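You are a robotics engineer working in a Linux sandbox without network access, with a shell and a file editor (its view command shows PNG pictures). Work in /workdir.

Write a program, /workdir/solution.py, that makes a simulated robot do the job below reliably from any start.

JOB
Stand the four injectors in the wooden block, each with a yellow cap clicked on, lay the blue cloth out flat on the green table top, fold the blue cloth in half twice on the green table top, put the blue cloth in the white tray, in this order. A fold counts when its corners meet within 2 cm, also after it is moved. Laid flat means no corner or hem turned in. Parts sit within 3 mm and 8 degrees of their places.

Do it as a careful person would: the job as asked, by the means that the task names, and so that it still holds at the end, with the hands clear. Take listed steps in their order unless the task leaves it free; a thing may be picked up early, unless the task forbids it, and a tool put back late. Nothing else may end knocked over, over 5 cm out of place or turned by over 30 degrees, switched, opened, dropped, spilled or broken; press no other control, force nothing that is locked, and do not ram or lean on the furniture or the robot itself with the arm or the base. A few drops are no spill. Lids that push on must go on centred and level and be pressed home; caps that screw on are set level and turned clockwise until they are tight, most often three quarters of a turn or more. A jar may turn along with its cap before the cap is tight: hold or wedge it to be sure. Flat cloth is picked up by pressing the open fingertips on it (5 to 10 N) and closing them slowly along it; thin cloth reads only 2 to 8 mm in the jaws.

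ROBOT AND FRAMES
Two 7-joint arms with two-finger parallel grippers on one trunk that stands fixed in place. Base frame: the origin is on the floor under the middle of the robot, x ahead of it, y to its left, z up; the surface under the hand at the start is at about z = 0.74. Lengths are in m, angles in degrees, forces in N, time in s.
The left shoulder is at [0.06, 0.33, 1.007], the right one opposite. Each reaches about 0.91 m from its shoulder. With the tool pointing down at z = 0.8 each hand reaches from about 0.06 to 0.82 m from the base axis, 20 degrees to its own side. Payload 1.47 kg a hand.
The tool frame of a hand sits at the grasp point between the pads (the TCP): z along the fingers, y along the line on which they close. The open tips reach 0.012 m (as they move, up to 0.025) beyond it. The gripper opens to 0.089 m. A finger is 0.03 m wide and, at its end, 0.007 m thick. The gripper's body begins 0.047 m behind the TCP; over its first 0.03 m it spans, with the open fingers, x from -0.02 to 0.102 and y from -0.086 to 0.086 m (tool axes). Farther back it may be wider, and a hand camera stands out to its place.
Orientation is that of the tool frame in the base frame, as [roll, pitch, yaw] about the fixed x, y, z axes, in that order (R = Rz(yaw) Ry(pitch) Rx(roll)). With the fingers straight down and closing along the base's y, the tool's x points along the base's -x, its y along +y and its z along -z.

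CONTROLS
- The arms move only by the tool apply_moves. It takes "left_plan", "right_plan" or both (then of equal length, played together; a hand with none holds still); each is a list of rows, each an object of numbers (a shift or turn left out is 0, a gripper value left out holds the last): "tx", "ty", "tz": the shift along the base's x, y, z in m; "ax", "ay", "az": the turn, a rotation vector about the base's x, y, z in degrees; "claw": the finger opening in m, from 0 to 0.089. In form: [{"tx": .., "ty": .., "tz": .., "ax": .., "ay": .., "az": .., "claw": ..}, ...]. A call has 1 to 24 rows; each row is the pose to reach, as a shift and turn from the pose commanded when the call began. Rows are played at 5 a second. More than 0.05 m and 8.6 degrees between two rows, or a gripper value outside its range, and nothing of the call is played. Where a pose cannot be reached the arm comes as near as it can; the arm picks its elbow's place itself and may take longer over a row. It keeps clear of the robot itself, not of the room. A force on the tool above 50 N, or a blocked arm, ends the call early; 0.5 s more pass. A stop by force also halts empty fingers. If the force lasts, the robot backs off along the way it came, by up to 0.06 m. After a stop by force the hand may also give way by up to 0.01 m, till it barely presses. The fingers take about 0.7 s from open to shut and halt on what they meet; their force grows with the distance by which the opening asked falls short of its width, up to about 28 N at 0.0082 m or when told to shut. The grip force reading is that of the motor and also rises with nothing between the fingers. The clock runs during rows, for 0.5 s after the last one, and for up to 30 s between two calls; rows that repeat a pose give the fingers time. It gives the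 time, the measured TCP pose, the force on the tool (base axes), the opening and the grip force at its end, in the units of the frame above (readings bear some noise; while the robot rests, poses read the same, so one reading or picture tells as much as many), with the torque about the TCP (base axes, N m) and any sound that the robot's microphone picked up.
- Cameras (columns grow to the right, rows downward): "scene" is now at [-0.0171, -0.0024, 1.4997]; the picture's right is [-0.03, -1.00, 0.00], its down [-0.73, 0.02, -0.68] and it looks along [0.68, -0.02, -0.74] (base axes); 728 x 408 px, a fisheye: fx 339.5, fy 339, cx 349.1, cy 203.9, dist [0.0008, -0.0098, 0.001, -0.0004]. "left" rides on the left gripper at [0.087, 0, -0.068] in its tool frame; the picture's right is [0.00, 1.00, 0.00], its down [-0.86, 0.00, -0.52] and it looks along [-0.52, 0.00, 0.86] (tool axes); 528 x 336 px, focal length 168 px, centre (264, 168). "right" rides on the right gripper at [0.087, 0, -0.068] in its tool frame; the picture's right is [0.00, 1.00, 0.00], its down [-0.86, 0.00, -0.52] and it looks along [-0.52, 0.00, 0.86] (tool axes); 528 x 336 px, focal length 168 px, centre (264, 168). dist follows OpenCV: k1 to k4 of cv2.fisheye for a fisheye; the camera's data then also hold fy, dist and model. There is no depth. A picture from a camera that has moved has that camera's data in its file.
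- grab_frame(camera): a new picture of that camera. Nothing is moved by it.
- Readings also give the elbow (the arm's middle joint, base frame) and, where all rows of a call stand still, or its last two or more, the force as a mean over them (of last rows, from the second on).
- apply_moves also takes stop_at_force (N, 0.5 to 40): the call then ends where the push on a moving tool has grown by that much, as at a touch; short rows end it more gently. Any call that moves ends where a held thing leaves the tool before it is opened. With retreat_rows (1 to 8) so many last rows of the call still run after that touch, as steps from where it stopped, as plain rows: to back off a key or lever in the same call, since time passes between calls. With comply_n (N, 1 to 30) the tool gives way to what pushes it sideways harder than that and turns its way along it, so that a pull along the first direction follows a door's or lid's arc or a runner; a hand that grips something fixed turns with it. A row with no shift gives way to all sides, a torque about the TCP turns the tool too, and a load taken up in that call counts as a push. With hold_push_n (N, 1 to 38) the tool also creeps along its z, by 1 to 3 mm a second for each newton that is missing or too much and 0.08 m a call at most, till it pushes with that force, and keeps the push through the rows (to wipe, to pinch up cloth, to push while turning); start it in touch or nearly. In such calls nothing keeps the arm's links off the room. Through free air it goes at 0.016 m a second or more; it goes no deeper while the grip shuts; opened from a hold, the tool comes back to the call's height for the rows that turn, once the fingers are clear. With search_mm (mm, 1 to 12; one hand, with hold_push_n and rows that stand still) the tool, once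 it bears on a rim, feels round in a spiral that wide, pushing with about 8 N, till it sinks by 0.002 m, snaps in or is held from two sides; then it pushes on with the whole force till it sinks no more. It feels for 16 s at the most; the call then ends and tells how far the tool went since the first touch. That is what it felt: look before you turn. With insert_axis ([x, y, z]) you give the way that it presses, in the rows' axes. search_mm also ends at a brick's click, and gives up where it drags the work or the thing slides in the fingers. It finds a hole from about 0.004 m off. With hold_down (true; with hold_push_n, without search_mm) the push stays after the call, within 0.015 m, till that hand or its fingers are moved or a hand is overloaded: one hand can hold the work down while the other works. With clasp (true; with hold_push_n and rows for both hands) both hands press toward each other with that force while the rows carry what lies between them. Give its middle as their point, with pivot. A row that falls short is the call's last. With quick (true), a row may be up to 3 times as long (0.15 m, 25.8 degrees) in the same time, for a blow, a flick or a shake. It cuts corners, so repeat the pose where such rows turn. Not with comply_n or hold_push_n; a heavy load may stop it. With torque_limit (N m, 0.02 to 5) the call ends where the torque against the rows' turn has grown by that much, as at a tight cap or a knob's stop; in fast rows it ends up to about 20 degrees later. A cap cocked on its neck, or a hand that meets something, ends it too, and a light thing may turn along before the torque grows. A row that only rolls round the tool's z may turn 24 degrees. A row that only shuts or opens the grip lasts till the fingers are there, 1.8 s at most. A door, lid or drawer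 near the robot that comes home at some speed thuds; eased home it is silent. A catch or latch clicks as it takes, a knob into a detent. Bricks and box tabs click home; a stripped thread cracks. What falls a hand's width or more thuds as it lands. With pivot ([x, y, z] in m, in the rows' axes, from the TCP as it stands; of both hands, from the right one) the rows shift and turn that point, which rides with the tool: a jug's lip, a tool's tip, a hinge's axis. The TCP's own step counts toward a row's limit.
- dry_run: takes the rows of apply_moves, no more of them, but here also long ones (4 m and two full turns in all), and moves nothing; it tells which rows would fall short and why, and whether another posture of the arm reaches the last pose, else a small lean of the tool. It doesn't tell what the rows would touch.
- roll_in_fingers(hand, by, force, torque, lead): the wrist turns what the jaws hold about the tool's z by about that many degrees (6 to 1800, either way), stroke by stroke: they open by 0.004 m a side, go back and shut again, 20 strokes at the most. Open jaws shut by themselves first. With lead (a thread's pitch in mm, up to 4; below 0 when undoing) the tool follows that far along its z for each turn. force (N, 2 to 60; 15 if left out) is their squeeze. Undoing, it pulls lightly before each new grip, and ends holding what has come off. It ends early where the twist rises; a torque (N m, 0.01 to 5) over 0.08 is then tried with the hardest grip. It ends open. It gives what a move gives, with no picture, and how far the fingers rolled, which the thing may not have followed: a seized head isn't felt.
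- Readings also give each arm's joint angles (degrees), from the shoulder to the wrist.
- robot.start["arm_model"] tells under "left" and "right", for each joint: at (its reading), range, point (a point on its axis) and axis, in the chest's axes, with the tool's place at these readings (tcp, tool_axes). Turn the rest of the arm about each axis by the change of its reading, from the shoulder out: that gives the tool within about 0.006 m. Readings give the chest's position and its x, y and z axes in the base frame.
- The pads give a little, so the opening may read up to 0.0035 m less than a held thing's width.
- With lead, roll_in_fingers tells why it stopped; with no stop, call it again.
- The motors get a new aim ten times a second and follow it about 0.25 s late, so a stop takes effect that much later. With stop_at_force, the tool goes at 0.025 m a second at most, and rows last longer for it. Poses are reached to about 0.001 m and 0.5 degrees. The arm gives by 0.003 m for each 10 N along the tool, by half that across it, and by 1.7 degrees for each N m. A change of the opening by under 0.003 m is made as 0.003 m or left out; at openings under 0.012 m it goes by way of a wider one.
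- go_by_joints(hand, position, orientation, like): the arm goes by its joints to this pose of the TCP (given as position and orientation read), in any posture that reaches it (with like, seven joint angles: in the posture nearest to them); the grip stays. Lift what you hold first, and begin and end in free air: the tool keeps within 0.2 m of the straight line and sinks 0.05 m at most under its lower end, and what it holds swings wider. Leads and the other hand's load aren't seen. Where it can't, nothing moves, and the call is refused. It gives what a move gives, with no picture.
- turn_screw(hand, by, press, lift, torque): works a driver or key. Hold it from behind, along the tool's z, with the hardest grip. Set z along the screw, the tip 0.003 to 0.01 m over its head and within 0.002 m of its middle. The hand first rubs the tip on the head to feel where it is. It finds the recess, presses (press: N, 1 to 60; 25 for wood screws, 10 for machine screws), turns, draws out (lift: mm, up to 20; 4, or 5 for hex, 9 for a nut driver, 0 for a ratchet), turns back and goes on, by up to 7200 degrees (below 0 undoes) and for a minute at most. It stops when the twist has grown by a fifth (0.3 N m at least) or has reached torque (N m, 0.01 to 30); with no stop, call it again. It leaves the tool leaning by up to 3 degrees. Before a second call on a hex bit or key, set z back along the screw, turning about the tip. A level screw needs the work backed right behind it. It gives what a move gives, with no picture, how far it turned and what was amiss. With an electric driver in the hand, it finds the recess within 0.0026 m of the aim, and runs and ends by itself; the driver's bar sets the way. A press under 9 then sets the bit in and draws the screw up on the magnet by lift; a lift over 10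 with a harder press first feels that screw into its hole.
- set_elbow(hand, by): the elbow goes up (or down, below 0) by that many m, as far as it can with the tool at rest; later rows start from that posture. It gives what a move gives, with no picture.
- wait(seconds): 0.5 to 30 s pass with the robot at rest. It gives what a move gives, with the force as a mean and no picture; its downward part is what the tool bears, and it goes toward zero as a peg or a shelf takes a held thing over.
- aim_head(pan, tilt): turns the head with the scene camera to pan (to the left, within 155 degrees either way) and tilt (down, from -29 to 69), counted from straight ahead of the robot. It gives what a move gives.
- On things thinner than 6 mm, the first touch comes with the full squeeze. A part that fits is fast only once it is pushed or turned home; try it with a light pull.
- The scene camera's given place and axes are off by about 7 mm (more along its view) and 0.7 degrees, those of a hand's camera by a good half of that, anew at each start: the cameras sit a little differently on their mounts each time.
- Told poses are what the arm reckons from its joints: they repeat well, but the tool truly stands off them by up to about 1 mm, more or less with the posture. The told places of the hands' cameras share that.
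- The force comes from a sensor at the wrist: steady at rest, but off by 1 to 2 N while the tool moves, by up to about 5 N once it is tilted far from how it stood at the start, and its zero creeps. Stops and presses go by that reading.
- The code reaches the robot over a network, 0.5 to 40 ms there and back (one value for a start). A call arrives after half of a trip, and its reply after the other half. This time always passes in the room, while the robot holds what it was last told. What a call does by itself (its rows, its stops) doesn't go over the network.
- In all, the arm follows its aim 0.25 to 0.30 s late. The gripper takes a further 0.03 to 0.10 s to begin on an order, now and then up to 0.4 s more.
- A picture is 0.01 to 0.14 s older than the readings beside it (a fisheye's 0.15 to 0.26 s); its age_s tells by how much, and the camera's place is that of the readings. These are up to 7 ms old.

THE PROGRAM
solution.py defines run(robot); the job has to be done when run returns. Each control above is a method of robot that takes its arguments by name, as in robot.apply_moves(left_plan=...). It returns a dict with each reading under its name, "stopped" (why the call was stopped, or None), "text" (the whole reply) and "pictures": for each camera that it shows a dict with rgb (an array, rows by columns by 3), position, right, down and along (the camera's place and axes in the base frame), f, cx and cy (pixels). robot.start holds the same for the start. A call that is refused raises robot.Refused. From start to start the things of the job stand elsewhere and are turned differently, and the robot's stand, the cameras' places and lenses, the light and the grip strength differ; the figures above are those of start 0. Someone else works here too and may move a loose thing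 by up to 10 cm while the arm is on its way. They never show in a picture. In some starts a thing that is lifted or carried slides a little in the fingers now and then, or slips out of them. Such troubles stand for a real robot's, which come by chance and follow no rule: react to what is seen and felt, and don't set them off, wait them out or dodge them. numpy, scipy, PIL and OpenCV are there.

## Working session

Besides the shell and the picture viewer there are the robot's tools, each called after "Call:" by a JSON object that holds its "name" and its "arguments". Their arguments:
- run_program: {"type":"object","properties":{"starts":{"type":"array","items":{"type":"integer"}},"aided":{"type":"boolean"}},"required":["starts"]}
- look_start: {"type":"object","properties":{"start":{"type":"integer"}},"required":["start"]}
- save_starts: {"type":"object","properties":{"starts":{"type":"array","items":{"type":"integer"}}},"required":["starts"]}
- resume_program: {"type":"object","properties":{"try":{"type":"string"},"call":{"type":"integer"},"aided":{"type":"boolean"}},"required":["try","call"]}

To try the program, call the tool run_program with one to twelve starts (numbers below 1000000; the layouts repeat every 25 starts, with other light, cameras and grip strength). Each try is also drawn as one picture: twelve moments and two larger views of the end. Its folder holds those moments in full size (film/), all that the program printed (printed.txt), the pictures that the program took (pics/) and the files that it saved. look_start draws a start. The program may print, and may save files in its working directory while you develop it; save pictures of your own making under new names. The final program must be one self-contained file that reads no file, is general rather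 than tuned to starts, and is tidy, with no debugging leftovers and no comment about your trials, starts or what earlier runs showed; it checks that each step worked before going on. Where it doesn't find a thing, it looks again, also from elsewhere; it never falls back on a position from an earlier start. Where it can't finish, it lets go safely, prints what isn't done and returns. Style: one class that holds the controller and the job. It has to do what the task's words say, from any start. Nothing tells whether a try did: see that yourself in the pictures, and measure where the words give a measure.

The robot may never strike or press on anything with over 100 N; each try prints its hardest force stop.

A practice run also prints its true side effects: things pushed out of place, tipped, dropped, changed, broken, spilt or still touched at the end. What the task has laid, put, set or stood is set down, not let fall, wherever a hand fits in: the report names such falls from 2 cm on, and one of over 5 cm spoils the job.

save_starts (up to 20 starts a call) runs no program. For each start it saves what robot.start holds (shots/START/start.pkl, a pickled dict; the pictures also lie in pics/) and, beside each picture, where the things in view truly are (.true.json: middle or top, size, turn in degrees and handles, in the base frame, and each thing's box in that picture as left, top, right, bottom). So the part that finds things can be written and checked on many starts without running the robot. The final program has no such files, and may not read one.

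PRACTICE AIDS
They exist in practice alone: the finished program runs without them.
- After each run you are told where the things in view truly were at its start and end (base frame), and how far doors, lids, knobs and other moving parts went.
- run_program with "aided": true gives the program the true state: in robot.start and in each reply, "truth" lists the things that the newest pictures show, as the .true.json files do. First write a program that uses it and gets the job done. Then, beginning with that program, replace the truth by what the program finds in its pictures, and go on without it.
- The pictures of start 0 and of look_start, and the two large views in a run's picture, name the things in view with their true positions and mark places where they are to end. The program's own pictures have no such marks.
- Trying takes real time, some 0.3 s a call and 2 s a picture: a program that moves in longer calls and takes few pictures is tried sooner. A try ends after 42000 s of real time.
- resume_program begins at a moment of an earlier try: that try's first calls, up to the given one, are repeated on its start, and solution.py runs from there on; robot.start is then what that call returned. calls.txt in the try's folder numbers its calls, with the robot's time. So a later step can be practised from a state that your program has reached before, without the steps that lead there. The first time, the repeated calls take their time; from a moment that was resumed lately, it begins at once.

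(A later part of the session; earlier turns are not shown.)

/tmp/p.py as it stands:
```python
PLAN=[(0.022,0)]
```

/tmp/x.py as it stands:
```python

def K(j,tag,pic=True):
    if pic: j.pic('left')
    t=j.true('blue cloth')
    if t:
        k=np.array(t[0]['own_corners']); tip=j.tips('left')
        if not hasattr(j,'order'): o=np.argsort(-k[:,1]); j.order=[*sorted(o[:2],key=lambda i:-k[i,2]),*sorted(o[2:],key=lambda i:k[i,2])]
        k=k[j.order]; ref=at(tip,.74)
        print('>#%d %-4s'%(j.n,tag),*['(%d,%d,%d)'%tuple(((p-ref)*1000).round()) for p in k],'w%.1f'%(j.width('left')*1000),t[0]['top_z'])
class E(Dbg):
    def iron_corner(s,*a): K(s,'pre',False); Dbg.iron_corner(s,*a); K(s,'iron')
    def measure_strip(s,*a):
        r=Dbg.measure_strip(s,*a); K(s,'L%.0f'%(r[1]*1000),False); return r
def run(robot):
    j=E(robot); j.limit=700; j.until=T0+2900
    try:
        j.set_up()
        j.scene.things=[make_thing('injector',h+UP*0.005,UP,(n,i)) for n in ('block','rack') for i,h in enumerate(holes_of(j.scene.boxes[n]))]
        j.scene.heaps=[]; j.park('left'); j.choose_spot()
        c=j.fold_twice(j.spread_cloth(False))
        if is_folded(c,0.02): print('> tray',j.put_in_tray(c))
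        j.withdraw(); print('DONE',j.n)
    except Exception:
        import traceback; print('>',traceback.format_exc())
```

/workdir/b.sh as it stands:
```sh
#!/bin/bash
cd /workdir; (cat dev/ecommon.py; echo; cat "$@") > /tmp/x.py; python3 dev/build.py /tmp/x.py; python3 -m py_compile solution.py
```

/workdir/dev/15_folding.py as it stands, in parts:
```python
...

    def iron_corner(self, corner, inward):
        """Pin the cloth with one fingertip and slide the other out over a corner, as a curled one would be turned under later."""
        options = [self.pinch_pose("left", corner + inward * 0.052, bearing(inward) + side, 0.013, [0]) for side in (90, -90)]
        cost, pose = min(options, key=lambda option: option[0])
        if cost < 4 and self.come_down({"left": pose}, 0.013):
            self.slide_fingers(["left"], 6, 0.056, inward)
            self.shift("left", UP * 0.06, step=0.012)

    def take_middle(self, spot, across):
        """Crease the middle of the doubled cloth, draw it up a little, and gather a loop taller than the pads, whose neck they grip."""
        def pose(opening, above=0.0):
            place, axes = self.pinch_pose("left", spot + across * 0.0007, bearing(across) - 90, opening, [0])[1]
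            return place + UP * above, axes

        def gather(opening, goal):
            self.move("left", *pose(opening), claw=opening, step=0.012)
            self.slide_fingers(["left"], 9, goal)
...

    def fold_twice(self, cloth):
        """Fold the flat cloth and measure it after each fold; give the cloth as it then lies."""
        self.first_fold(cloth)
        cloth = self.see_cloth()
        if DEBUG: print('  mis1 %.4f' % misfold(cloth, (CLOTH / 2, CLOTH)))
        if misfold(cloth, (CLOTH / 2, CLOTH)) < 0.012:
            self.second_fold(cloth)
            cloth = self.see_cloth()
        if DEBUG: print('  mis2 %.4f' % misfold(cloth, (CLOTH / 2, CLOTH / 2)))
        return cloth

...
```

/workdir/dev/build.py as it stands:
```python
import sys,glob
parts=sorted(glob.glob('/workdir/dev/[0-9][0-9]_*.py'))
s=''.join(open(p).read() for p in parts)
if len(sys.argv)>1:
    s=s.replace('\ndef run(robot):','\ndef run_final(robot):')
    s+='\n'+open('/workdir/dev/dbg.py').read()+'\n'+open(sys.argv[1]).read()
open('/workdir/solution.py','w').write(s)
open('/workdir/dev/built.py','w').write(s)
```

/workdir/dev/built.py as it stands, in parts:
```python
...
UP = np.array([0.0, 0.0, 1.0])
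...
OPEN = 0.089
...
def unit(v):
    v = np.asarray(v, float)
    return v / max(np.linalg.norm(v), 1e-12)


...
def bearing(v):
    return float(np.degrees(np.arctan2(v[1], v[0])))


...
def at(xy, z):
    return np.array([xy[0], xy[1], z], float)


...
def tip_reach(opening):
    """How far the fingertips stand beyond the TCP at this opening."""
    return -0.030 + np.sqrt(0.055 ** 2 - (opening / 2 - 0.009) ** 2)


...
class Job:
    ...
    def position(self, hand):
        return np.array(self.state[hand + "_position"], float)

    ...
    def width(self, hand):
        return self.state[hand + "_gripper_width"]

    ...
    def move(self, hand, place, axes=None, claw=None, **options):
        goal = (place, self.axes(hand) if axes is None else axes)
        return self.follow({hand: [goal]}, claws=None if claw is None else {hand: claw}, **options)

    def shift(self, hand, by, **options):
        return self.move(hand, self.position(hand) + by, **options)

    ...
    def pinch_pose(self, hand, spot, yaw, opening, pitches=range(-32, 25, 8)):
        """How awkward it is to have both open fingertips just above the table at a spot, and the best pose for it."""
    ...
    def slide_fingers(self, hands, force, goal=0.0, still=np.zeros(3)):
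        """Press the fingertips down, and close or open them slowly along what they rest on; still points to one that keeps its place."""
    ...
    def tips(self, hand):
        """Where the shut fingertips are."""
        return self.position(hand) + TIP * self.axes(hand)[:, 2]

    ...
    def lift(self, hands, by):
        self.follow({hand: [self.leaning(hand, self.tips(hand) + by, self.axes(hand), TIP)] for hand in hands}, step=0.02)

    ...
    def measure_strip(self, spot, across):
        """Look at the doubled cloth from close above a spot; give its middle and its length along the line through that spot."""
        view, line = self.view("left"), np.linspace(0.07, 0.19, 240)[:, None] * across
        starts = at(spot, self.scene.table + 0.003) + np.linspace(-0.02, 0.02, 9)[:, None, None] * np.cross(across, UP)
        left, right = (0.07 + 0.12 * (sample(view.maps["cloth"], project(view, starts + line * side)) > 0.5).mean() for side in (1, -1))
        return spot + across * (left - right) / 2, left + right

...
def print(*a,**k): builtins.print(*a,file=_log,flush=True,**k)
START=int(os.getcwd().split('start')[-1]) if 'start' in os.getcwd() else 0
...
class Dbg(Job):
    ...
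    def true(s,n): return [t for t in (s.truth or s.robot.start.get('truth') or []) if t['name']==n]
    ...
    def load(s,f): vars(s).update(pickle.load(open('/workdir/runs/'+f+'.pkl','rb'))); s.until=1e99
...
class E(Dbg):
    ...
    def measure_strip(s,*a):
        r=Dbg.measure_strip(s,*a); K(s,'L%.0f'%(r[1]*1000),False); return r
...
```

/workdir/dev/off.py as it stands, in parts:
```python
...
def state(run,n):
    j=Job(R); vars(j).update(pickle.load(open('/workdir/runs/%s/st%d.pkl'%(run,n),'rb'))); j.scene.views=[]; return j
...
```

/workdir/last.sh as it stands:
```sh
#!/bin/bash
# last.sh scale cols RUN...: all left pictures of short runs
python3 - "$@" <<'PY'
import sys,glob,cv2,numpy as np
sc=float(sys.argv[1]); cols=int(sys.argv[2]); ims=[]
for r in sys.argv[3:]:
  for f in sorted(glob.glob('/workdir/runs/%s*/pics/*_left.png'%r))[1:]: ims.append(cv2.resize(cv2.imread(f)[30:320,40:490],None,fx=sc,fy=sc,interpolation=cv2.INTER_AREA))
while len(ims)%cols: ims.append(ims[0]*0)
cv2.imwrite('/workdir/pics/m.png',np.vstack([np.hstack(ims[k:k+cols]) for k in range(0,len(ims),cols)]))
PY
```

View /workdir/pics/m.png

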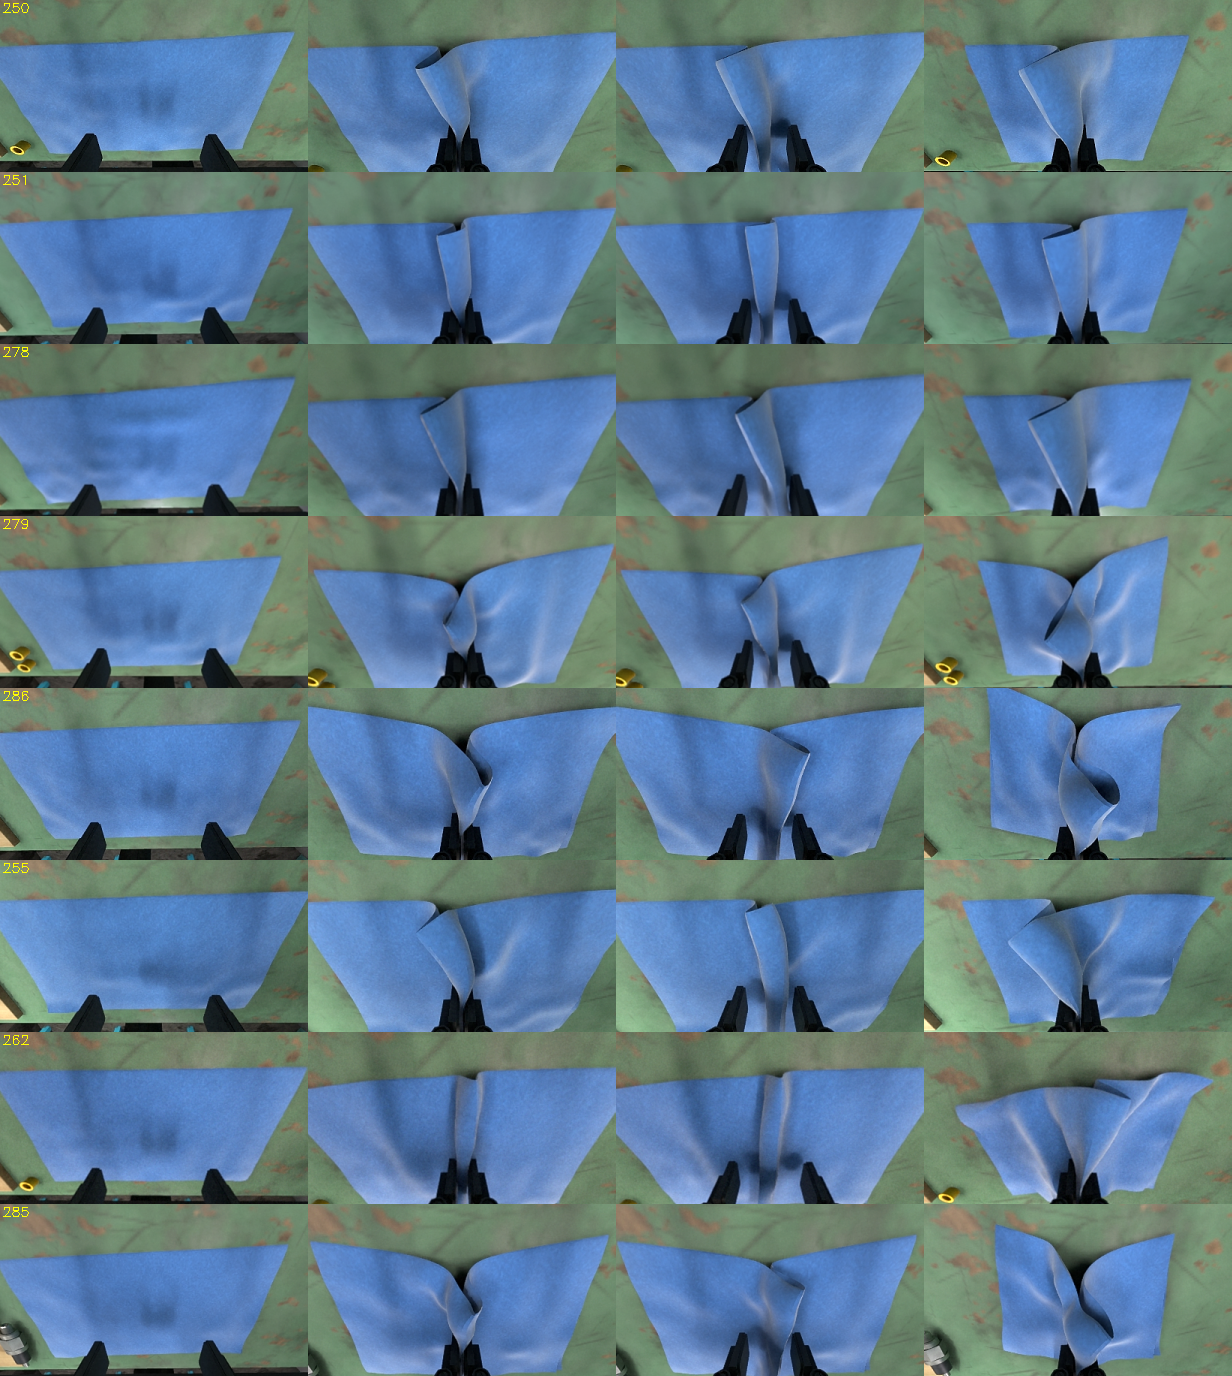

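```bash
cd /workdir && cp dev/15_folding.py dev/old_folding18a.txt && python3 - <<'E'
p='/workdir/dev/15_folding.py'
s=open(p).read(); o=open('/workdir/dev/old_folding17.txt').read()
s=s[:s.index("    def iron_corner(")]+o[o.index("    def take_middle("):o.index("    def fold_twice(")]+s[s.index("    def fold_twice("):]
open(p,'w').write(s)
E
grep -l " loop " runs/*/log.txt | cut -d/ -f2 | cut -d_ -f1 | uniq -c | tr '\n' ' '; ./h.sh 108 109 110 | sed 's/| TRAY sp[-0-9]*//g' | cut -c1-170
```

```text
      1 108      11 109       8 110       1 111       8 115      12 123 126  3 0.0794 0.0081  4 0.0881 0.0072 S26(-4,26)(0,14)(1,15) m2 19 w0.0051  S17(1,-6)(-1,11)(-1,9) m 20
200 
  #290 m1 7  2 op 80.4 w 4.0 asym 1.1 rest 198 [-99 -96 98 98] S9(3,-6)(0,-7)(1,-5) m2 6  S9(3,-6)(0,-7)(1,-5) m 4 w0.0063  S9(2,-2)(0,-2)(3,-4) m 9 DONE 376 821.8 1510.5
202 
  #246 m1 5  2 op 83.9 w 6.4 asym 1.0 rest 172 [-84 -81 82 84] S16(-3,12)(5,-1)(1,6) m2 8 w0.0064  S13(-2,-6)(1,4)(3,-9) m 9 DONE 331 711.8 1362.2365882396698
203 
  #265 m1 7  2 op 82.4 w 4.4 asym -0.9 rest 202 [-102 -98 99 100] S13(5,-8)(6,-8)(7,-3) m2 6  S13(5,-8)(6,-8)(7,-3) m 6 w0.0108  S16(3,0)(3,2)(4,12) m 8 DONE 352 767.9 14
204 
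  #231 m1 6  2 op 88.2 w 8.1 asym -7.3 rest 186 [-93 -91 88 90] S17(-5,-5)(-5,-16)(-3,-15) m2 6 w0.0067  S12(-6,2)(-9,-7)(-9,-5) m 112 w0.0095 
  #592 m1 4  2 op 86.6 w 11.5 asym -10.2 rest 189 [-102 -93 89 90]  3 op 89.0 w 4.5 asym -10.9 rest 183 [-104 -90 86 86] S23(-5,-9)(-14,-16)(-10,1) m2 13 if s.n>s.limit: 
206 
  #282 m1 4  2 op 81.4 w 4.5 asym -3.6 rest 200 [-100 -96 96 96] S15(4,-9)(7,-10)(8,-6) m2 8 w0.0067  S14(1,1)(4,2)(3,8) m 12 DONE 367 793.3 1468.6929864883423
207 
  #422 m1 7  2 op 88.8 w 8.4 asym 15.9 rest 186 [-80 -80 89 108] S40(-1,-10)(-1,23)(-6,28) m2 21 
  #663 m1 5 if s.n>s.limit: raise RuntimeError('call RuntimeError: call limit
208 
  #243 m1 5  2 op 82.1 w 4.3 asym -0.7 rest 204 [-101 -99 98 100] S12(-2,-6)(3,-10)(0,-6) m2 4 w0.0113  S37(-1,-1)(5,-5)(-2,31) m 28 DONE 328 690.5 1366.1872351169586
209 
  #322 m1 6 S312(2,-3)(2,-312)(2,-311) m2 154 
  #610 m1 6 S310(1,308)(-2,310)(1,2) m2 154 if s.n>s.limit: raise RuntimeError('call RuntimeError: call limit
211 
  #364 m1 7  2 op 80.6 w 4.8 asym 7.1 rest 179 [-84 -83 78 86] S59(-1,-59)(-2,-50)(-3,-51) m2 16 w0.0032 if s.n>s.limit: raise RuntimeError('call RuntimeError: call limit
212 
  #246 m1 4  2 op 81.3 w 5.3 asym 19.2 rest 216 [-107 -102 104 116] S45(3,-19)(-9,16)(-10,23) m2 20 
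  #670 m1 5 if s.n>s.limit: raise RuntimeError('call RuntimeError: call limit
213 
  #449 m1 6  2 op 82.1 w 4.8 asym -2.3 rest 204 [-100 -99 96 102] S24(-1,-1)(12,17)(-7,3) m2 9 w0.0116  S24(1,0)(16,11)(-6,15) m 11 DONE 536 1173.3 2099.0710711479187
214 
  #228 m1 6  2 op 82.4 w 6.8 asym -1.3 rest 176 [-84 -81 86 88] S19(4,-17)(9,-16)(3,-7) m2 12 
  #594 m1 7  2 op 82.3 w 4.0 asym -1.9 rest 171 [-85 -82 80 83] S18(10,-15)(7,-13)(6,-8) m2 8 w0.0077  S12(4,0)(2,5)(4,4) m 9 DONE 677 1545.4 2941.829263687134
225 #727 INJ DONE 1413s cpu 205 real 1725 
  #1058 m1 5  2 op 83.3 w 4.8 asym -1.2 rest 200 S29(-15,-22)(-19,-22)(-21,-18) m2 7  S29(-15,-22)(-19,-22)(-21,-18) m 10 w0.0052  S7(-1,-2)(-4,-1)(-5,0) m 16 Done: stand
227 #636 INJ DONE 1226s cpu 141 real 1513 
  #811 m1 5  2 op 81.6 w 3.6 asym -3.8 rest 202 S23(-14,18)(-13,9)(-15,11) m2 11 
  #1287 m1 20 S318(-2,-318)(-2,-314)(4,0) m2 160 print('#%d INJ DONE %.0fs cpu %.0f real  if s.n>s.limit or time.time()>s.until: r RuntimeError: call limit Stopped, as ca
228 raise Trouble("not all four injectors st <run_path>.Trouble: not all four injecto Stopped, as not all four injectors stand DONE 575 1220.1 1567.4089741706848
229 raise Trouble("not all four injectors st <run_path>.Trouble: not all four injecto Stopped, as not all four injectors stand DONE 1878 2983.0 3103.924845457077
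231 #637 INJ DONE 1216s cpu 163 real 1459 
  #948 m1 6  2 op 81.9 w 5.8 asym 0.7 rest 206 S11(1,-10)(3,-10)(0,-6) m2 8 w0.0068  S13(-2,1)(0,2)(-5,11) m 10 Done: stand the injectors in the block w DONE 1028 2136.5 
232 #580 INJ DONE 1093s cpu 110 real 1355 
  #753 m1 7  2 op 82.2 w 4.3 asym -1.8 rest 201 S12(-1,-7)(3,-11)(-1,-3) m2 8 w0.0089  S19(-2,2)(0,17)(-1,-2) m 12 Done: stand the injectors in the block w DONE 829 1656.
233 #477 INJ DONE 827s cpu 59 real 982 
  #713 m1 7  2 op 83.3 w 7.6 asym 22.2 rest 230 S46(21,13)(-11,32)(-15,40) m2 20 
  #1072 m1 6  2 op 81.9 w 12.4 asym 7.9 rest 225  3 op 84.0 w 4.3 asym -5.8 rest 204 S12(2,-9)(3,-12)(0,-7) m2 6 w0.0092  S24(-2,4)(-1,2)(-2,24) m 12 Done: stand the inje
234 raise Trouble("not all four injectors st <run_path>.Trouble: not all four injecto Stopped, as not all four injectors stand DONE 966 1733.3 2211.6367914676666
235 #785 INJ DONE 1494s cpu 187 real 1949 
  #969 m1 5  2 op 76.4 w 4.4 asym 0.4 rest 204 S11(1,-8)(3,-9)(2,-1) m2 7 w0.0096  S18(-1,-1)(2,-2)(2,16) m 9 Done: stand the injectors in the block w DONE 1047 2100.8 32
236 raise Trouble("not all four injectors st <run_path>.Trouble: not all four injecto Stopped, as not all four injectors stand DONE 1903 2772.3 2879.2654778957367
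237 #1124 INJ DONE 2097s cpu 222 real 2521 
  #1275 m1 7  2 op 80.9 w 5.4 asym 2.2 rest 206 S15(2,-8)(6,-13)(4,-6) m2 6 w0.0065  S18(-2,3)(2,-1)(1,15) m 13 Done: stand the injectors in the block w DONE 1355 2594.9 
239 #803 INJ DONE 1482s cpu 157 real 1819 
  #1054 m1 5  2 op 80.9 w 4.5 asym -2.3 rest 207 S9(-1,-9)(0,-8)(-3,-5) m2 6 w0.0083  S6(-3,-4)(-1,-5)(-4,-3) m 17 Done: stand the injectors in the block w DONE 1134 2233
```

```bash
cd /workdir && ls -lt dev/*.py dev/*.txt | awk '{print $5,$7,$8,$9}' | sed -n 12,42p | tr '\n' ';'; grep -n "claw\|grip(\|slide_fingers\|close_along\|pinch(" dev/e3[7-9].py dev/e4[0-2].py | cut -c1-260
```

```text
2627 4 03:04 dev/e47.py;1943 4 03:00 dev/e46.py;2399 4 02:23 dev/e45.py;12150 4 02:23 dev/10_motion.py;12981 4 02:22 dev/13_injectors.py;10395 4 02:22 dev/11_looking.py;20519 4 02:22 dev/04_finding.py;3081 4 02:20 dev/off.py;191 4 00:40 dev/e44.py;9969 4 00:40 dev/12_handling.py;8219 4 00:38 dev/05_planning.py;709 3 23:24 dev/e36.py;400 3 23:15 dev/e43.py;9021 3 23:14 dev/old15f.txt;5727 3 22:55 dev/e41.py;2633 3 22:21 dev/e42.py;2620 3 21:10 dev/e40.py;4196 3 20:36 dev/e39.py;4719 3 20:28 dev/e38.py;663 3 20:04 dev/e37.py;4717 3 16:42 dev/fake.py;5351 3 16:41 dev/06_cloth.py;4611 3 16:41 dev/03_shapes.py;3557 3 16:41 dev/00_head.py;2009 3 16:08 dev/e35.py;3573 3 15:47 dev/old15e.txt;1850 3 15:36 dev/e34.py;5532 3 15:36 dev/old15d.txt;2137 3 15:31 dev/e33.py;1935 3 15:21 dev/e32.py;3974 3 15:04 dev/e31.py;dev/e37.py:5:    j.grip(HANDS,0)
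dev/e38.py:10:    assert self.pinch({hand: (middle + SIDE[hand] * along * R[hand], bearing(SIDE[hand] * along), (v['pitch'],)) for hand in HANDS})
dev/e38.py:34:    assert self.pinch({'left':(tip+inward*v['depth'],bearing(inward)+flip)},v['top'],widths=(0.0035,0.016)); cl('pinched')
dev/e39.py:10:    assert self.pinch({hand: (middle + SIDE[hand] * along * R[hand], bearing(-along), (PI[hand],)) for hand in HANDS})
dev/e39.py:31:    assert self.pinch({'left':(tip+inward*v['depth'],bearing(inward)+flip)},v['top'],widths=(0.0035,0.016)); cl('pinched')
dev/e40.py:8:    j.call('apply_moves',**P([{'claw':float(w),'tx':0.0002*(-1)**i} for i,w in enumerate(ws)]),hold_push_n=v['F'])
dev/e40.py:10:        j.call('apply_moves',**P([{'tz':v['up']}]*2+[{'tz':v['up'],'claw':0}]))
dev/e41.py:10:    j.call('apply_moves',left_plan=[{'claw':float(w),'tx':float(0.0002*(-1)**i+way[0]*(w0-max(w,0.01))/2),'ty':float(way[1]*(w0-max(w,0.01))/2)} for i,w in enumerate(ws)],hold_push_n=F)
dev/e41.py:30:        j.move('left',*PP(op),step=0.012,claw=op)
dev/e41.py:33:        j.call('apply_moves',left_plan=[{'claw':float(w),'tx':0.0002*(-1)**i} for i,w in enumerate([*np.linspace(op,to,int((op-to)/0.006)+1)[1:],to])],hold_push_n=v['F'])
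dev/e41.py:34:        j.move('left',PP(to)[0]+UP*0.006,step=0.01,claw=to+0.006); j.move('left',PP(OPEN)[0]+UP*0.06,step=0.012,claw=OPEN)
dev/e42.py:12:    j.call('apply_moves',left_plan=[{'claw':float(w),'tx':0.0002*(-1)**i} for i,w in enumerate([*np.linspace(v['op0'],v['to0'],5)[1:],v['to0']])],hold_push_n=v['F'])
dev/e42.py:15:    j.move('left',pose[0]+UP*0.014,pose[1],step=0.01); j.grip('left',v['op']); j.move('left',*pose,step=0.01)
dev/e42.py:21:        j.call('apply_moves',left_plan=[{'claw':float(w),'tx':float(0.0002*(-1)**i)} for i,w in enumerate(ws)],hold_push_n=v['F'],hold_down=True)
```

```bash
cd /workdir && tail -12 dev/e40.py | cut -c1-420; grep -n "dict(" dev/e41.py dev/e42.py | cut -c1-500 | tail -8
```

```text
    j.let_go('left'); E=corners(j,'left')[order]
    print('> hang',*map(I,H-H[3]),'end S%.0f'%(spread(E)*1000),*map(I,E-at(E[3],.74)))
BASE=dict(F=9,op=0.068,ds=0.007,to=0.0105,up=0,dn=0.067,cell=0,off=0)
def run(robot):
    j=Dbg(robot); j.load('%s_start%d/st%d'%(FROM[START][0],START,FROM[START][1])); j.scene.views=[]; j.save=lambda:0
    N=int(os.getcwd().split('/')[-1].split('_')[0]); V=eval(open('/workdir/q.txt').read()).get(N,[{}])
    try:
        K=corners(j,'right'); o=np.argsort(-K[:,1]); order=sorted(o[:2],key=lambda i:-K[i,2])+sorted(o[2:],key=lambda i:K[i,2])
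        j.park('right'); j.travel('left',(j.spot+[-0.06,0,0.2],attitude(0)),0.068)
        for v in V: trial(j,dict(BASE,**v),order)
    except Exception:
        import traceback; print('>',traceback.format_exc())
dev/e41.py:57:BASE=dict(st=[(0.04,0.028),(0.086,0.034)],rest=0.181,k=0.82,jog=0,op0=0.04,to0=0.018,go=1,F=9,op=0.086,dn=0.067,off=0,op2=0.064,F2=9,asym=1)
dev/e41.py:64:        for v in V: trial(j,dict(BASE,**v),order)
dev/e42.py:25:BASE=dict(op0=0.04,to0=0.018,F=9,op=0.086,dn=0.067,off=0,op2=0.064,F2=9,asym=1)
dev/e42.py:32:        for v in V: trial(j,dict(BASE,**v),order)
```

```bash
cd /workdir && cat > dev/e52.py <<'E'
FROM=eval(open('/workdir/q.txt').read())
def run(robot):
  try:
    j=Dbg(robot); j.load('%s_start%d/st%d'%(FROM[START][0],START,FROM[START][1])); j.scene.views=[]
    across=unit(at(j.axes('left')[:,1]*np.sign(j.axes('left')[1,1]),0)); S=Record(spot=j.tips('left'),L=0,order=None); ahead=np.cross(across,UP)
    def K(tag,use=False):
        m,L=j.measure_strip(j.tips('left'),across); t=j.true('blue cloth'); k=np.array(t[0]['own_corners']); ref=at(j.tips('left'),.74)
        if S.order is None: o=np.argsort(-k[:,1]); S.order=[*sorted(o[:2],key=lambda i:-k[i,2]),*sorted(o[2:],key=lambda i:k[i,2])]
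        print('> %-5s'%(tag),*['(%d,%d,%d)'%tuple(((p-ref)*1000).round()) for p in k[S.order]],'w%.1f'%(j.width('left')*1000),'z%.0f'%((j.position('left')[2]-tip_reach(j.width('left'))-.74)*1000),'L%.0f asym %.0f'%(L*1000,2000*(m-j.tips('left'))@across),'top%.0f'%(t[0]['top_z']*1000-740),'F',j.state['left_grasp_force'])
        S.L=L
        if use: S.spot=m
    def Z(z,opening=None,claw=True):
        op=j.width('left') if opening is None else opening
        place,axes=j.pinch_pose("left",S.spot+across*0.0007,bearing(across)-90,op,[0])[1]
        j.move('left',place+UP*(z-0.009),axes,claw=opening if claw else None,step=0.012)
    def G(rest,goal,F=9): Z(0.009,float(np.clip(S.L-rest,0.022,OPEN))); j.slide_fingers(['left'],F,goal)
    def away(): Z(0.015,j.width('left')+0.006); Z(0.069,OPEN)
    def end(): j.shift('left',UP*0.04,step=0.01); K('up'); j.lift(['left'],UP*0.11); K('hang')
    K('start',True)
    exec(PLAN,dict(globals(),**locals()))
  except Exception:
    import traceback; print('>',traceback.format_exc())
E
cat > x.sh <<'E'
#!/bin/bash
cd /workdir; printf 'PLAN="""%s"""\n' "$1" > /tmp/p.py; ./b.sh dev/e52.py /tmp/p.py
E
chmod +x x.sh; ./x.sh "G(0.242,0.022); K('near'); Z(0.005,0.013,False); j.grip('left',0.013); Z(0.05); K('lift'); Z(0.02); K('down'); j.grip('left',max(S.L-0.205,0.028)); K('open',True); G(0.205,0); K('shut'); end()"; sed -n 245,249p runs/115_start262/calls.txt;  sed -n 262,266p runs/115_start255/calls.txt
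```

```text
245 532.0 s apply_moves
246 533.0 s wait
247 533.0 s grab_frame
248 535.0 s apply_moves
249 536.2 s apply_moves
262 573.6 s apply_moves
263 574.6 s wait
264 574.6 s grab_frame
265 576.6 s apply_moves
266 578.4 s apply_moves
```

Call:
{"name": "resume_program", "arguments": {"try": "115_start262", "call": 247, "aided": true}}

```text
start 262: the program ran to its end; ended at 563 s after 29 calls; force stops 0; side effects: wiper is still touched; picture: runs/124_start262/film.png
truly, at the start (base frame, m): tested injector middle [0.52, 0.394, 0.802], turned -90.0 degrees; tested injector middle [0.481, 0.395, 0.764], turned -161.0 degrees; tested injector middle [0.461, 0.345, 0.764], turned 0.0 degrees; tested injector middle [0.479, 0.264, 0.781], turned -53.0 degrees; yellow dust cap middle [0.346, 0.268, 0.759], turned -115.0 degrees; yellow dust cap middle [0.331, 0.433, 0.748], turned 0.0 degrees; yellow dust cap middle [0.31, 0.193, 0.747], turned -105.0 degrees; yellow dust cap middle [0.372, 0.409, 0.759], turned -101.0 degrees; blue cloth middle [0.447, -0.34, 0.76], its own corners [[0.555, -0.309, 0.747], [0.512, -0.403, 0.741], [0.356, -0.345, 0.741], [0.445, -0.255, 0.748]], 24% lying open; green table top top [0.62, 0.14, 0.74], turned -90.0 degrees; cloth tray top [0.723, 0.309, 0.744], turned -86.0 degrees; carrying block middle [0.418, 0.325, 0.777], turned -91.0 degrees; injector board middle [0.43, 0.325, 0.77], turned -90.0 degrees; white tray middle [0.723, 0.309, 0.751], turned -86.0 degrees; orange t-shirt middle [0.413, 0.605, 0.783], its own corners (two of the hem, then the upper outer ends) [[0.294, 0.605, 0.749], [0.452, 0.621, 0.745], [0.314, 0.489, 0.756], [0.336, 0.686, 0.749]], the middle of its top edge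 [0.541, 0.534, 0.746], 14% lying open; laundry tray middle [0.42, 0.597, 0.762], turned -90.0 degrees
truly, at the end (base frame, m): tested injector middle [0.52, 0.394, 0.802], turned -90.0 degrees; tested injector middle [0.481, 0.395, 0.764], turned -161.0 degrees; tested injector middle [0.479, 0.264, 0.781], turned -53.0 degrees; yellow dust cap middle [0.346, 0.268, 0.759], turned -115.0 degrees; yellow dust cap middle [0.31, 0.193, 0.747], turned -105.0 degrees; blue cloth middle [0.381, -0.001, 0.845], its own corners [[0.277, 0.006, 0.806], [0.286, 0.0, 0.786], [0.314, -0.018, 0.779], [0.32, -0.032, 0.792]], 9% lying open; green table top top [0.62, 0.14, 0.74], turned -90.0 degrees; carrying block middle [0.418, 0.325, 0.777], turned -91.0 degrees; red peg middle [0.635, -0.205, 0.746], turned -4.0 degrees; injector board middle [0.43, 0.325, 0.77], turned -90.0 degrees; yellow peg middle [0.635, -0.255, 0.746], turned 5.0 degrees
```

Call:
{"name": "resume_program", "arguments": {"try": "115_start255", "call": 264, "aided": true}}

```text
start 255: the program ran to its end; ended at 605 s after 29 calls; force stops 0; side effects: wiper is still touched; picture: runs/125_start255/film.png
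truly, at the start (base frame, m): tested injector middle [0.57, 0.344, 0.802], turned -90.0 degrees; tested injector middle [0.57, 0.298, 0.802], turned -90.0 degrees; tested injector middle [0.57, 0.252, 0.802], turned -90.0 degrees; tested injector middle [0.57, 0.206, 0.802], turned -90.0 degrees; yellow dust cap middle [0.357, 0.352, 0.759], turned 44.0 degrees; yellow dust cap middle [0.392, 0.323, 0.759], turned -179.0 degrees; yellow dust cap middle [0.358, 0.251, 0.759], turned -65.0 degrees; yellow dust cap middle [0.534, 0.341, 0.759], turned -178.0 degrees; blue cloth middle [0.464, -0.365, 0.757], its own corners [[0.593, -0.367, 0.741], [0.509, -0.436, 0.741], [0.407, -0.371, 0.741], [0.472, -0.239, 0.741]], 30% lying open; green table top top [0.67, 0.09, 0.74], turned -90.0 degrees; cloth tray top [0.754, 0.264, 0.744], turned -95.0 degrees; carrying block middle [0.472, 0.275, 0.777], turned -90.0 degrees; injector board middle [0.48, 0.275, 0.77], turned -90.0 degrees
truly, at the end (base frame, m): tested injector middle [0.57, 0.344, 0.802], turned -90.0 degrees; tested injector middle [0.57, 0.298, 0.802], turned -90.0 degrees; tested injector middle [0.57, 0.252, 0.802], turned -90.0 degrees; tested injector middle [0.57, 0.206, 0.802], turned -90.0 degrees; yellow dust cap middle [0.357, 0.352, 0.759], turned 44.0 degrees; yellow dust cap middle [0.392, 0.323, 0.759], turned -179.0 degrees; yellow dust cap middle [0.358, 0.251, 0.759], turned -65.0 degrees; blue cloth middle [0.438, -0.056, 0.843], its own corners [[0.347, -0.043, 0.8], [0.364, -0.052, 0.777], [0.373, -0.069, 0.741], [0.382, -0.083, 0.784]], 9% lying open; green table top top [0.67, 0.09, 0.74], turned -90.0 degrees; carrying block middle [0.472, 0.275, 0.777], turned -90.0 degrees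; red peg middle [0.685, -0.255, 0.746], turned -4.0 degrees; injector board middle [0.48, 0.275, 0.77], turned -90.0 degrees; yellow peg middle [0.685, -0.305, 0.746], turned 5.0 degrees
```

```bash
cd /workdir; ./last.sh 0.45 7 124 125; cat runs/12[45]_start*/log.txt
```

```text
> start (-67,152,3) (-67,152,1) (-65,-155,1) (-66,-155,7) w88.8 z70 L313 asym -4 top10 F 0.1
> near  (-71,126,3) (-71,125,1) (-67,-129,1) (-68,-128,7) w19.1 z2 L266 asym -1 top41 F 1.6
> lift  (-77,126,3) (-76,125,1) (-68,-126,1) (-69,-113,8) w13.5 z47 L258 asym 8 top70 F 3.4
> down  (-78,128,3) (-77,127,1) (-69,-124,1) (-71,-112,8) w13.5 z19 L257 asym 12 top49 F 2.8
> open  (-78,128,3) (-77,127,1) (-69,-124,1) (-71,-112,8) w51.5 z22 L257 asym 12 top40 F 0.0
> shut  (-83,106,3) (-82,111,1) (-74,-107,1) (-72,-90,6) w4.0 z3 L227 asym 14 top55 F 7.4
> up    (-92,91,2) (-88,101,1) (-75,-88,1) (-75,-73,7) w4.0 z37 L209 asym 24 top91 F 7.2
> hang  (-108,10,66) (-99,4,46) (-71,-14,39) (-65,-28,52) w4.0 z147 L140 asym -0 top202 F 6.7
> start (-67,152,2) (-64,150,1) (-66,-160,1) (-65,-156,10) w88.8 z68 L315 asym -5 top10 F 0.0
> near  (-70,128,2) (-67,127,1) (-66,-140,1) (-65,-130,9) w21.6 z2 L271 asym -1 top32 F 1.5
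> lift  (-70,118,2) (-64,125,1) (-59,-150,1) (-67,-124,8) w12.4 z46 L266 asym -17 top69 F 3.1
> down  (-69,121,2) (-64,129,1) (-59,-147,1) (-67,-121,9) w12.4 z21 L267 asym -12 top45 F 3.6
> open  (-69,121,2) (-64,129,1) (-59,-147,1) (-67,-121,9) w61.6 z25 L267 asym -12 top35 F 0.1
> shut  (-74,98,2) (-68,106,1) (-69,-117,1) (-73,-81,9) w7.6 z3 L223 asym -9 top49 F 24.6
> up    (-83,78,2) (-76,90,1) (-66,-127,1) (-74,-81,8) w4.3 z37 L220 asym -26 top83 F 28.4
> hang  (-87,12,60) (-70,3,37) (-61,-14,1) (-52,-28,44) w4.3 z146 L191 asym 50 top193 F 28.0
```

View /workdir/pics/m.png

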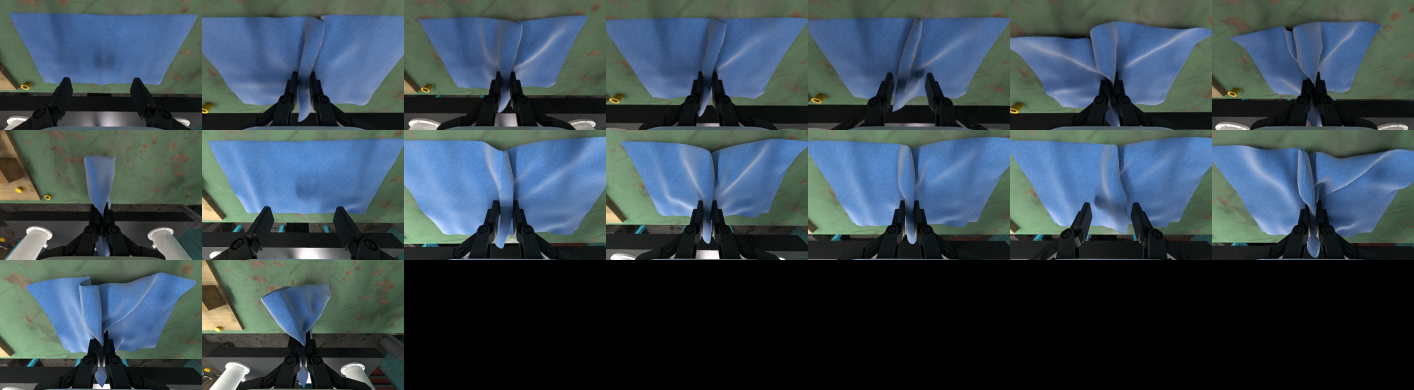

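```bash
cd /workdir && ./x.sh "G(0.242,0.038); away(); K('s1',True); G(0.205,0.02); K('20'); j.slide_fingers(['left'],9); j.shift('left',UP*0.04,step=0.01); K('up'); j.shift('left',-UP*0.035,step=0.01); j.slide_fingers(['left'],9,0.082); away(); K('undo',True); G(0.205,0); end()"
```

```text
(no output)
```

Call:
{"name": "resume_program", "arguments": {"try": "115_start262", "call": 247, "aided": true}}

```text
start 262: the program ran to its end; ended at 592 s after 35 calls; force stops 0; side effects: wiper is still touched; picture: runs/126_start262/film.png
truly, at the start (base frame, m): tested injector middle [0.52, 0.394, 0.802], turned -90.0 degrees; tested injector middle [0.481, 0.395, 0.764], turned -161.0 degrees; tested injector middle [0.461, 0.345, 0.764], turned 0.0 degrees; tested injector middle [0.479, 0.264, 0.781], turned -53.0 degrees; yellow dust cap middle [0.346, 0.268, 0.759], turned -115.0 degrees; yellow dust cap middle [0.331, 0.433, 0.748], turned 0.0 degrees; yellow dust cap middle [0.31, 0.193, 0.747], turned -105.0 degrees; yellow dust cap middle [0.372, 0.409, 0.759], turned -101.0 degrees; blue cloth middle [0.447, -0.34, 0.76], its own corners [[0.555, -0.309, 0.747], [0.512, -0.403, 0.741], [0.356, -0.345, 0.741], [0.445, -0.255, 0.748]], 24% lying open; green table top top [0.62, 0.14, 0.74], turned -90.0 degrees; cloth tray top [0.723, 0.309, 0.744], turned -86.0 degrees; carrying block middle [0.418, 0.325, 0.777], turned -91.0 degrees; injector board middle [0.43, 0.325, 0.77], turned -90.0 degrees; white tray middle [0.723, 0.309, 0.751], turned -86.0 degrees; orange t-shirt middle [0.413, 0.605, 0.783], its own corners (two of the hem, then the upper outer ends) [[0.294, 0.605, 0.749], [0.452, 0.621, 0.745], [0.314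, 0.489, 0.756], [0.336, 0.686, 0.749]], the middle of its top edge [0.541, 0.534, 0.746], 14% lying open; laundry tray middle [0.42, 0.597, 0.762], turned -90.0 degrees
truly, at the end (base frame, m): tested injector middle [0.52, 0.394, 0.802], turned -90.0 degrees; tested injector middle [0.481, 0.395, 0.764], turned -161.0 degrees; tested injector middle [0.479, 0.264, 0.781], turned -53.0 degrees; yellow dust cap middle [0.346, 0.268, 0.759], turned -115.0 degrees; yellow dust cap middle [0.31, 0.193, 0.747], turned -105.0 degrees; blue cloth middle [0.394, -0.008, 0.844], its own corners [[0.318, 0.032, 0.786], [0.332, -0.009, 0.764], [0.321, -0.011, 0.776], [0.318, -0.031, 0.779]], 8% lying open; green table top top [0.62, 0.14, 0.74], turned -90.0 degrees; red peg middle [0.635, -0.205, 0.746], turned -4.0 degrees; carrying block middle [0.418, 0.325, 0.777], turned -91.0 degrees; injector board middle [0.43, 0.325, 0.77], turned -90.0 degrees; yellow peg middle [0.635, -0.255, 0.746], turned 5.0 degrees
```

Call:
{"name": "resume_program", "arguments": {"try": "115_start255", "call": 264, "aided": true}}

```text
start 255: the program ran to its end; ended at 632 s after 35 calls; force stops 0; side effects: wiper is still touched; picture: runs/127_start255/film.png
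truly, at the start (base frame, m): tested injector middle [0.57, 0.344, 0.802], turned -90.0 degrees; tested injector middle [0.57, 0.298, 0.802], turned -90.0 degrees; tested injector middle [0.57, 0.252, 0.802], turned -90.0 degrees; tested injector middle [0.57, 0.206, 0.802], turned -90.0 degrees; yellow dust cap middle [0.357, 0.352, 0.759], turned 44.0 degrees; yellow dust cap middle [0.392, 0.323, 0.759], turned -179.0 degrees; yellow dust cap middle [0.358, 0.251, 0.759], turned -65.0 degrees; yellow dust cap middle [0.534, 0.341, 0.759], turned -178.0 degrees; blue cloth middle [0.464, -0.365, 0.757], its own corners [[0.593, -0.367, 0.741], [0.509, -0.436, 0.741], [0.407, -0.371, 0.741], [0.472, -0.239, 0.741]], 30% lying open; green table top top [0.67, 0.09, 0.74], turned -90.0 degrees; cloth tray top [0.754, 0.264, 0.744], turned -95.0 degrees; carrying block middle [0.472, 0.275, 0.777], turned -90.0 degrees; injector board middle [0.48, 0.275, 0.77], turned -90.0 degrees
truly, at the end (base frame, m): tested injector middle [0.57, 0.344, 0.802], turned -90.0 degrees; tested injector middle [0.57, 0.298, 0.802], turned -90.0 degrees; tested injector middle [0.57, 0.252, 0.802], turned -90.0 degrees; tested injector middle [0.57, 0.206, 0.802], turned -90.0 degrees; yellow dust cap middle [0.357, 0.352, 0.759], turned 44.0 degrees; yellow dust cap middle [0.392, 0.323, 0.759], turned -179.0 degrees; yellow dust cap middle [0.358, 0.251, 0.759], turned -65.0 degrees; blue cloth middle [0.439, -0.054, 0.842], its own corners [[0.36, -0.055, 0.776], [0.368, -0.061, 0.774], [0.374, -0.068, 0.741], [0.402, -0.073, 0.771]], 8% lying open; green table top top [0.67, 0.09, 0.74], turned -90.0 degrees; carrying block middle [0.472, 0.275, 0.777], turned -90.0 degrees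; red peg middle [0.685, -0.255, 0.746], turned -4.0 degrees; injector board middle [0.48, 0.275, 0.77], turned -90.0 degrees; yellow peg middle [0.685, -0.305, 0.746], turned 5.0 degrees
```

```bash
cd /workdir; ./last.sh 0.45 7 126 127; cat runs/12[67]_start*/log.txt
```

```text
> start (-67,152,3) (-67,152,1) (-65,-155,1) (-66,-155,7) w88.8 z69 L313 asym -4 top10 F 0.0
> s1    (-68,141,3) (-69,140,1) (-63,-142,1) (-64,-141,7) w88.4 z70 L287 asym 0 top25 F 0.0
> 20    (-71,107,2) (-69,109,1) (-65,-113,1) (-67,-111,8) w19.1 z2 L232 asym -2 top37 F 4.0
> up    (-77,100,1) (-69,114,1) (-63,-100,1) (-65,-98,6) w6.3 z36 L217 asym 14 top73 F 11.1
> undo  (-75,134,2) (-70,142,1) (-57,-148,1) (-57,-146,6) w88.8 z69 L291 asym -0 top29 F 0.1
> up    (-80,88,2) (-75,94,1) (-64,-100,1) (-64,-99,6) w6.9 z37 L208 asym 3 top76 F 17.9
> hang  (-67,41,46) (-53,0,24) (-64,-2,36) (-67,-22,39) w6.9 z146 L142 asym -2 top185 F 18.5
> start (-67,152,2) (-64,150,1) (-66,-160,1) (-65,-156,10) w88.8 z68 L316 asym -5 top10 F 0.1
> s1    (-66,140,2) (-64,138,1) (-64,-146,1) (-64,-142,10) w88.8 z69 L286 asym -2 top30 F 0.0
> 20    (-69,108,2) (-66,107,1) (-68,-126,1) (-66,-114,9) w19.2 z2 L238 asym -10 top33 F 2.6
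> up    (-71,101,2) (-68,99,1) (-63,-121,1) (-58,-102,7) w4.8 z37 L218 asym -16 top68 F 27.8
> undo  (-76,147,2) (-73,145,1) (-58,-166,1) (-55,-147,8) w88.8 z68 L309 asym -6 top17 F 0.1
> up    (-79,95,2) (-75,93,1) (-56,-130,1) (-55,-100,7) w4.0 z37 L224 asym -22 top70 F 8.4
> hang  (-74,-3,36) (-66,-9,34) (-60,-16,1) (-32,-21,31) w4.0 z147 L140 asym -0 top179 F 8.3
```

View /workdir/pics/m.png

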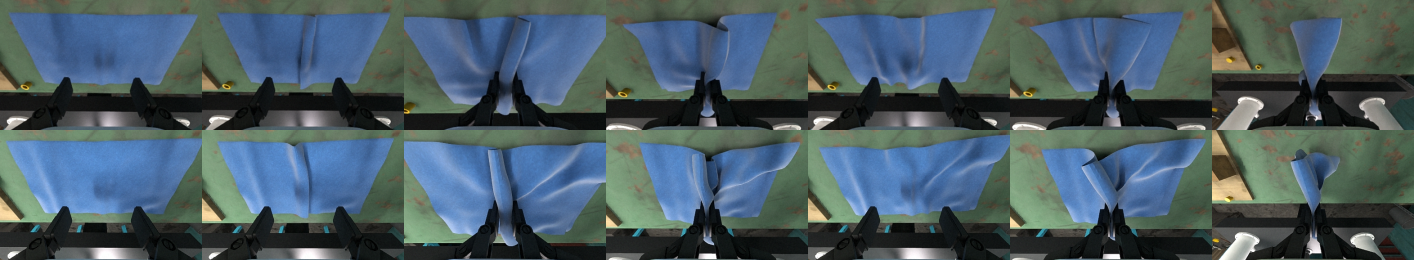

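```bash
cd /workdir && ./x.sh "G(0.242,0.032); K('near'); Z(0.005,0.0,False); j.grip('left',0.0075); K('grip'); Z(0.04); K('lift'); Z(0.018); K('down'); j.grip('left',max(S.L-0.205,0.028)); K('open',True); G(0.205,0); end()"
```

```text
(no output)
```

Call:
{"name": "resume_program", "arguments": {"try": "115_start262", "call": 247, "aided": true}}

```text
start 262: the program ran to its end; ended at 564 s after 29 calls; force stops 0; side effects: wiper is still touched; picture: runs/128_start262/film.png
truly, at the start (base frame, m): tested injector middle [0.52, 0.394, 0.802], turned -90.0 degrees; tested injector middle [0.481, 0.395, 0.764], turned -161.0 degrees; tested injector middle [0.461, 0.345, 0.764], turned 0.0 degrees; tested injector middle [0.479, 0.264, 0.781], turned -53.0 degrees; yellow dust cap middle [0.346, 0.268, 0.759], turned -115.0 degrees; yellow dust cap middle [0.331, 0.433, 0.748], turned 0.0 degrees; yellow dust cap middle [0.31, 0.193, 0.747], turned -105.0 degrees; yellow dust cap middle [0.372, 0.409, 0.759], turned -101.0 degrees; blue cloth middle [0.447, -0.34, 0.76], its own corners [[0.555, -0.309, 0.747], [0.512, -0.403, 0.741], [0.356, -0.345, 0.741], [0.445, -0.255, 0.748]], 24% lying open; green table top top [0.62, 0.14, 0.74], turned -90.0 degrees; cloth tray top [0.723, 0.309, 0.744], turned -86.0 degrees; carrying block middle [0.418, 0.325, 0.777], turned -91.0 degrees; injector board middle [0.43, 0.325, 0.77], turned -90.0 degrees; white tray middle [0.723, 0.309, 0.751], turned -86.0 degrees; orange t-shirt middle [0.413, 0.605, 0.783], its own corners (two of the hem, then the upper outer ends) [[0.294, 0.605, 0.749], [0.452, 0.621, 0.745], [0.314, 0.489, 0.756], [0.336, 0.686, 0.749]], the middle of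 its top edge [0.541, 0.534, 0.746], 14% lying open; laundry tray middle [0.42, 0.597, 0.762], turned -90.0 degrees
truly, at the end (base frame, m): tested injector middle [0.52, 0.394, 0.802], turned -90.0 degrees; tested injector middle [0.481, 0.395, 0.764], turned -161.0 degrees; tested injector middle [0.479, 0.264, 0.781], turned -53.0 degrees; yellow dust cap middle [0.346, 0.268, 0.759], turned -115.0 degrees; yellow dust cap middle [0.31, 0.193, 0.747], turned -105.0 degrees; blue cloth middle [0.384, 0.004, 0.849], its own corners [[0.306, 0.047, 0.815], [0.315, 0.014, 0.78], [0.322, 0.007, 0.776], [0.309, -0.02, 0.79]], 9% lying open; green table top top [0.62, 0.14, 0.74], turned -90.0 degrees; carrying block middle [0.418, 0.325, 0.777], turned -91.0 degrees; red peg middle [0.635, -0.205, 0.746], turned -4.0 degrees; injector board middle [0.43, 0.325, 0.77], turned -90.0 degrees; yellow peg middle [0.635, -0.255, 0.746], turned 5.0 degrees
```

Call:
{"name": "resume_program", "arguments": {"try": "115_start255", "call": 264, "aided": true}}

```text
start 255: the program ran to its end; ended at 608 s after 29 calls; force stops 0; side effects: wiper is still touched; picture: runs/129_start255/film.png
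truly, at the start (base frame, m): tested injector middle [0.57, 0.344, 0.802], turned -90.0 degrees; tested injector middle [0.57, 0.298, 0.802], turned -90.0 degrees; tested injector middle [0.57, 0.252, 0.802], turned -90.0 degrees; tested injector middle [0.57, 0.206, 0.802], turned -90.0 degrees; yellow dust cap middle [0.357, 0.352, 0.759], turned 44.0 degrees; yellow dust cap middle [0.392, 0.323, 0.759], turned -179.0 degrees; yellow dust cap middle [0.358, 0.251, 0.759], turned -65.0 degrees; yellow dust cap middle [0.534, 0.341, 0.759], turned -178.0 degrees; blue cloth middle [0.464, -0.365, 0.757], its own corners [[0.593, -0.367, 0.741], [0.509, -0.436, 0.741], [0.407, -0.371, 0.741], [0.472, -0.239, 0.741]], 30% lying open; green table top top [0.67, 0.09, 0.74], turned -90.0 degrees; cloth tray top [0.754, 0.264, 0.744], turned -95.0 degrees; carrying block middle [0.472, 0.275, 0.777], turned -90.0 degrees; injector board middle [0.48, 0.275, 0.77], turned -90.0 degrees
truly, at the end (base frame, m): tested injector middle [0.57, 0.344, 0.802], turned -90.0 degrees; tested injector middle [0.57, 0.298, 0.802], turned -90.0 degrees; tested injector middle [0.57, 0.252, 0.802], turned -90.0 degrees; tested injector middle [0.57, 0.206, 0.802], turned -90.0 degrees; yellow dust cap middle [0.357, 0.352, 0.759], turned 44.0 degrees; yellow dust cap middle [0.392, 0.323, 0.759], turned -179.0 degrees; yellow dust cap middle [0.358, 0.251, 0.759], turned -65.0 degrees; blue cloth middle [0.436, -0.055, 0.849], its own corners [[0.348, -0.03, 0.792], [0.367, -0.052, 0.774], [0.369, -0.066, 0.77], [0.376, -0.083, 0.792]], 8% lying open; green table top top [0.67, 0.09, 0.74], turned -90.0 degrees; carrying block middle [0.472, 0.275, 0.777], turned -90.0 degrees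; red peg middle [0.685, -0.255, 0.746], turned -4.0 degrees; injector board middle [0.48, 0.275, 0.77], turned -90.0 degrees; yellow peg middle [0.685, -0.305, 0.746], turned 5.0 degrees
```

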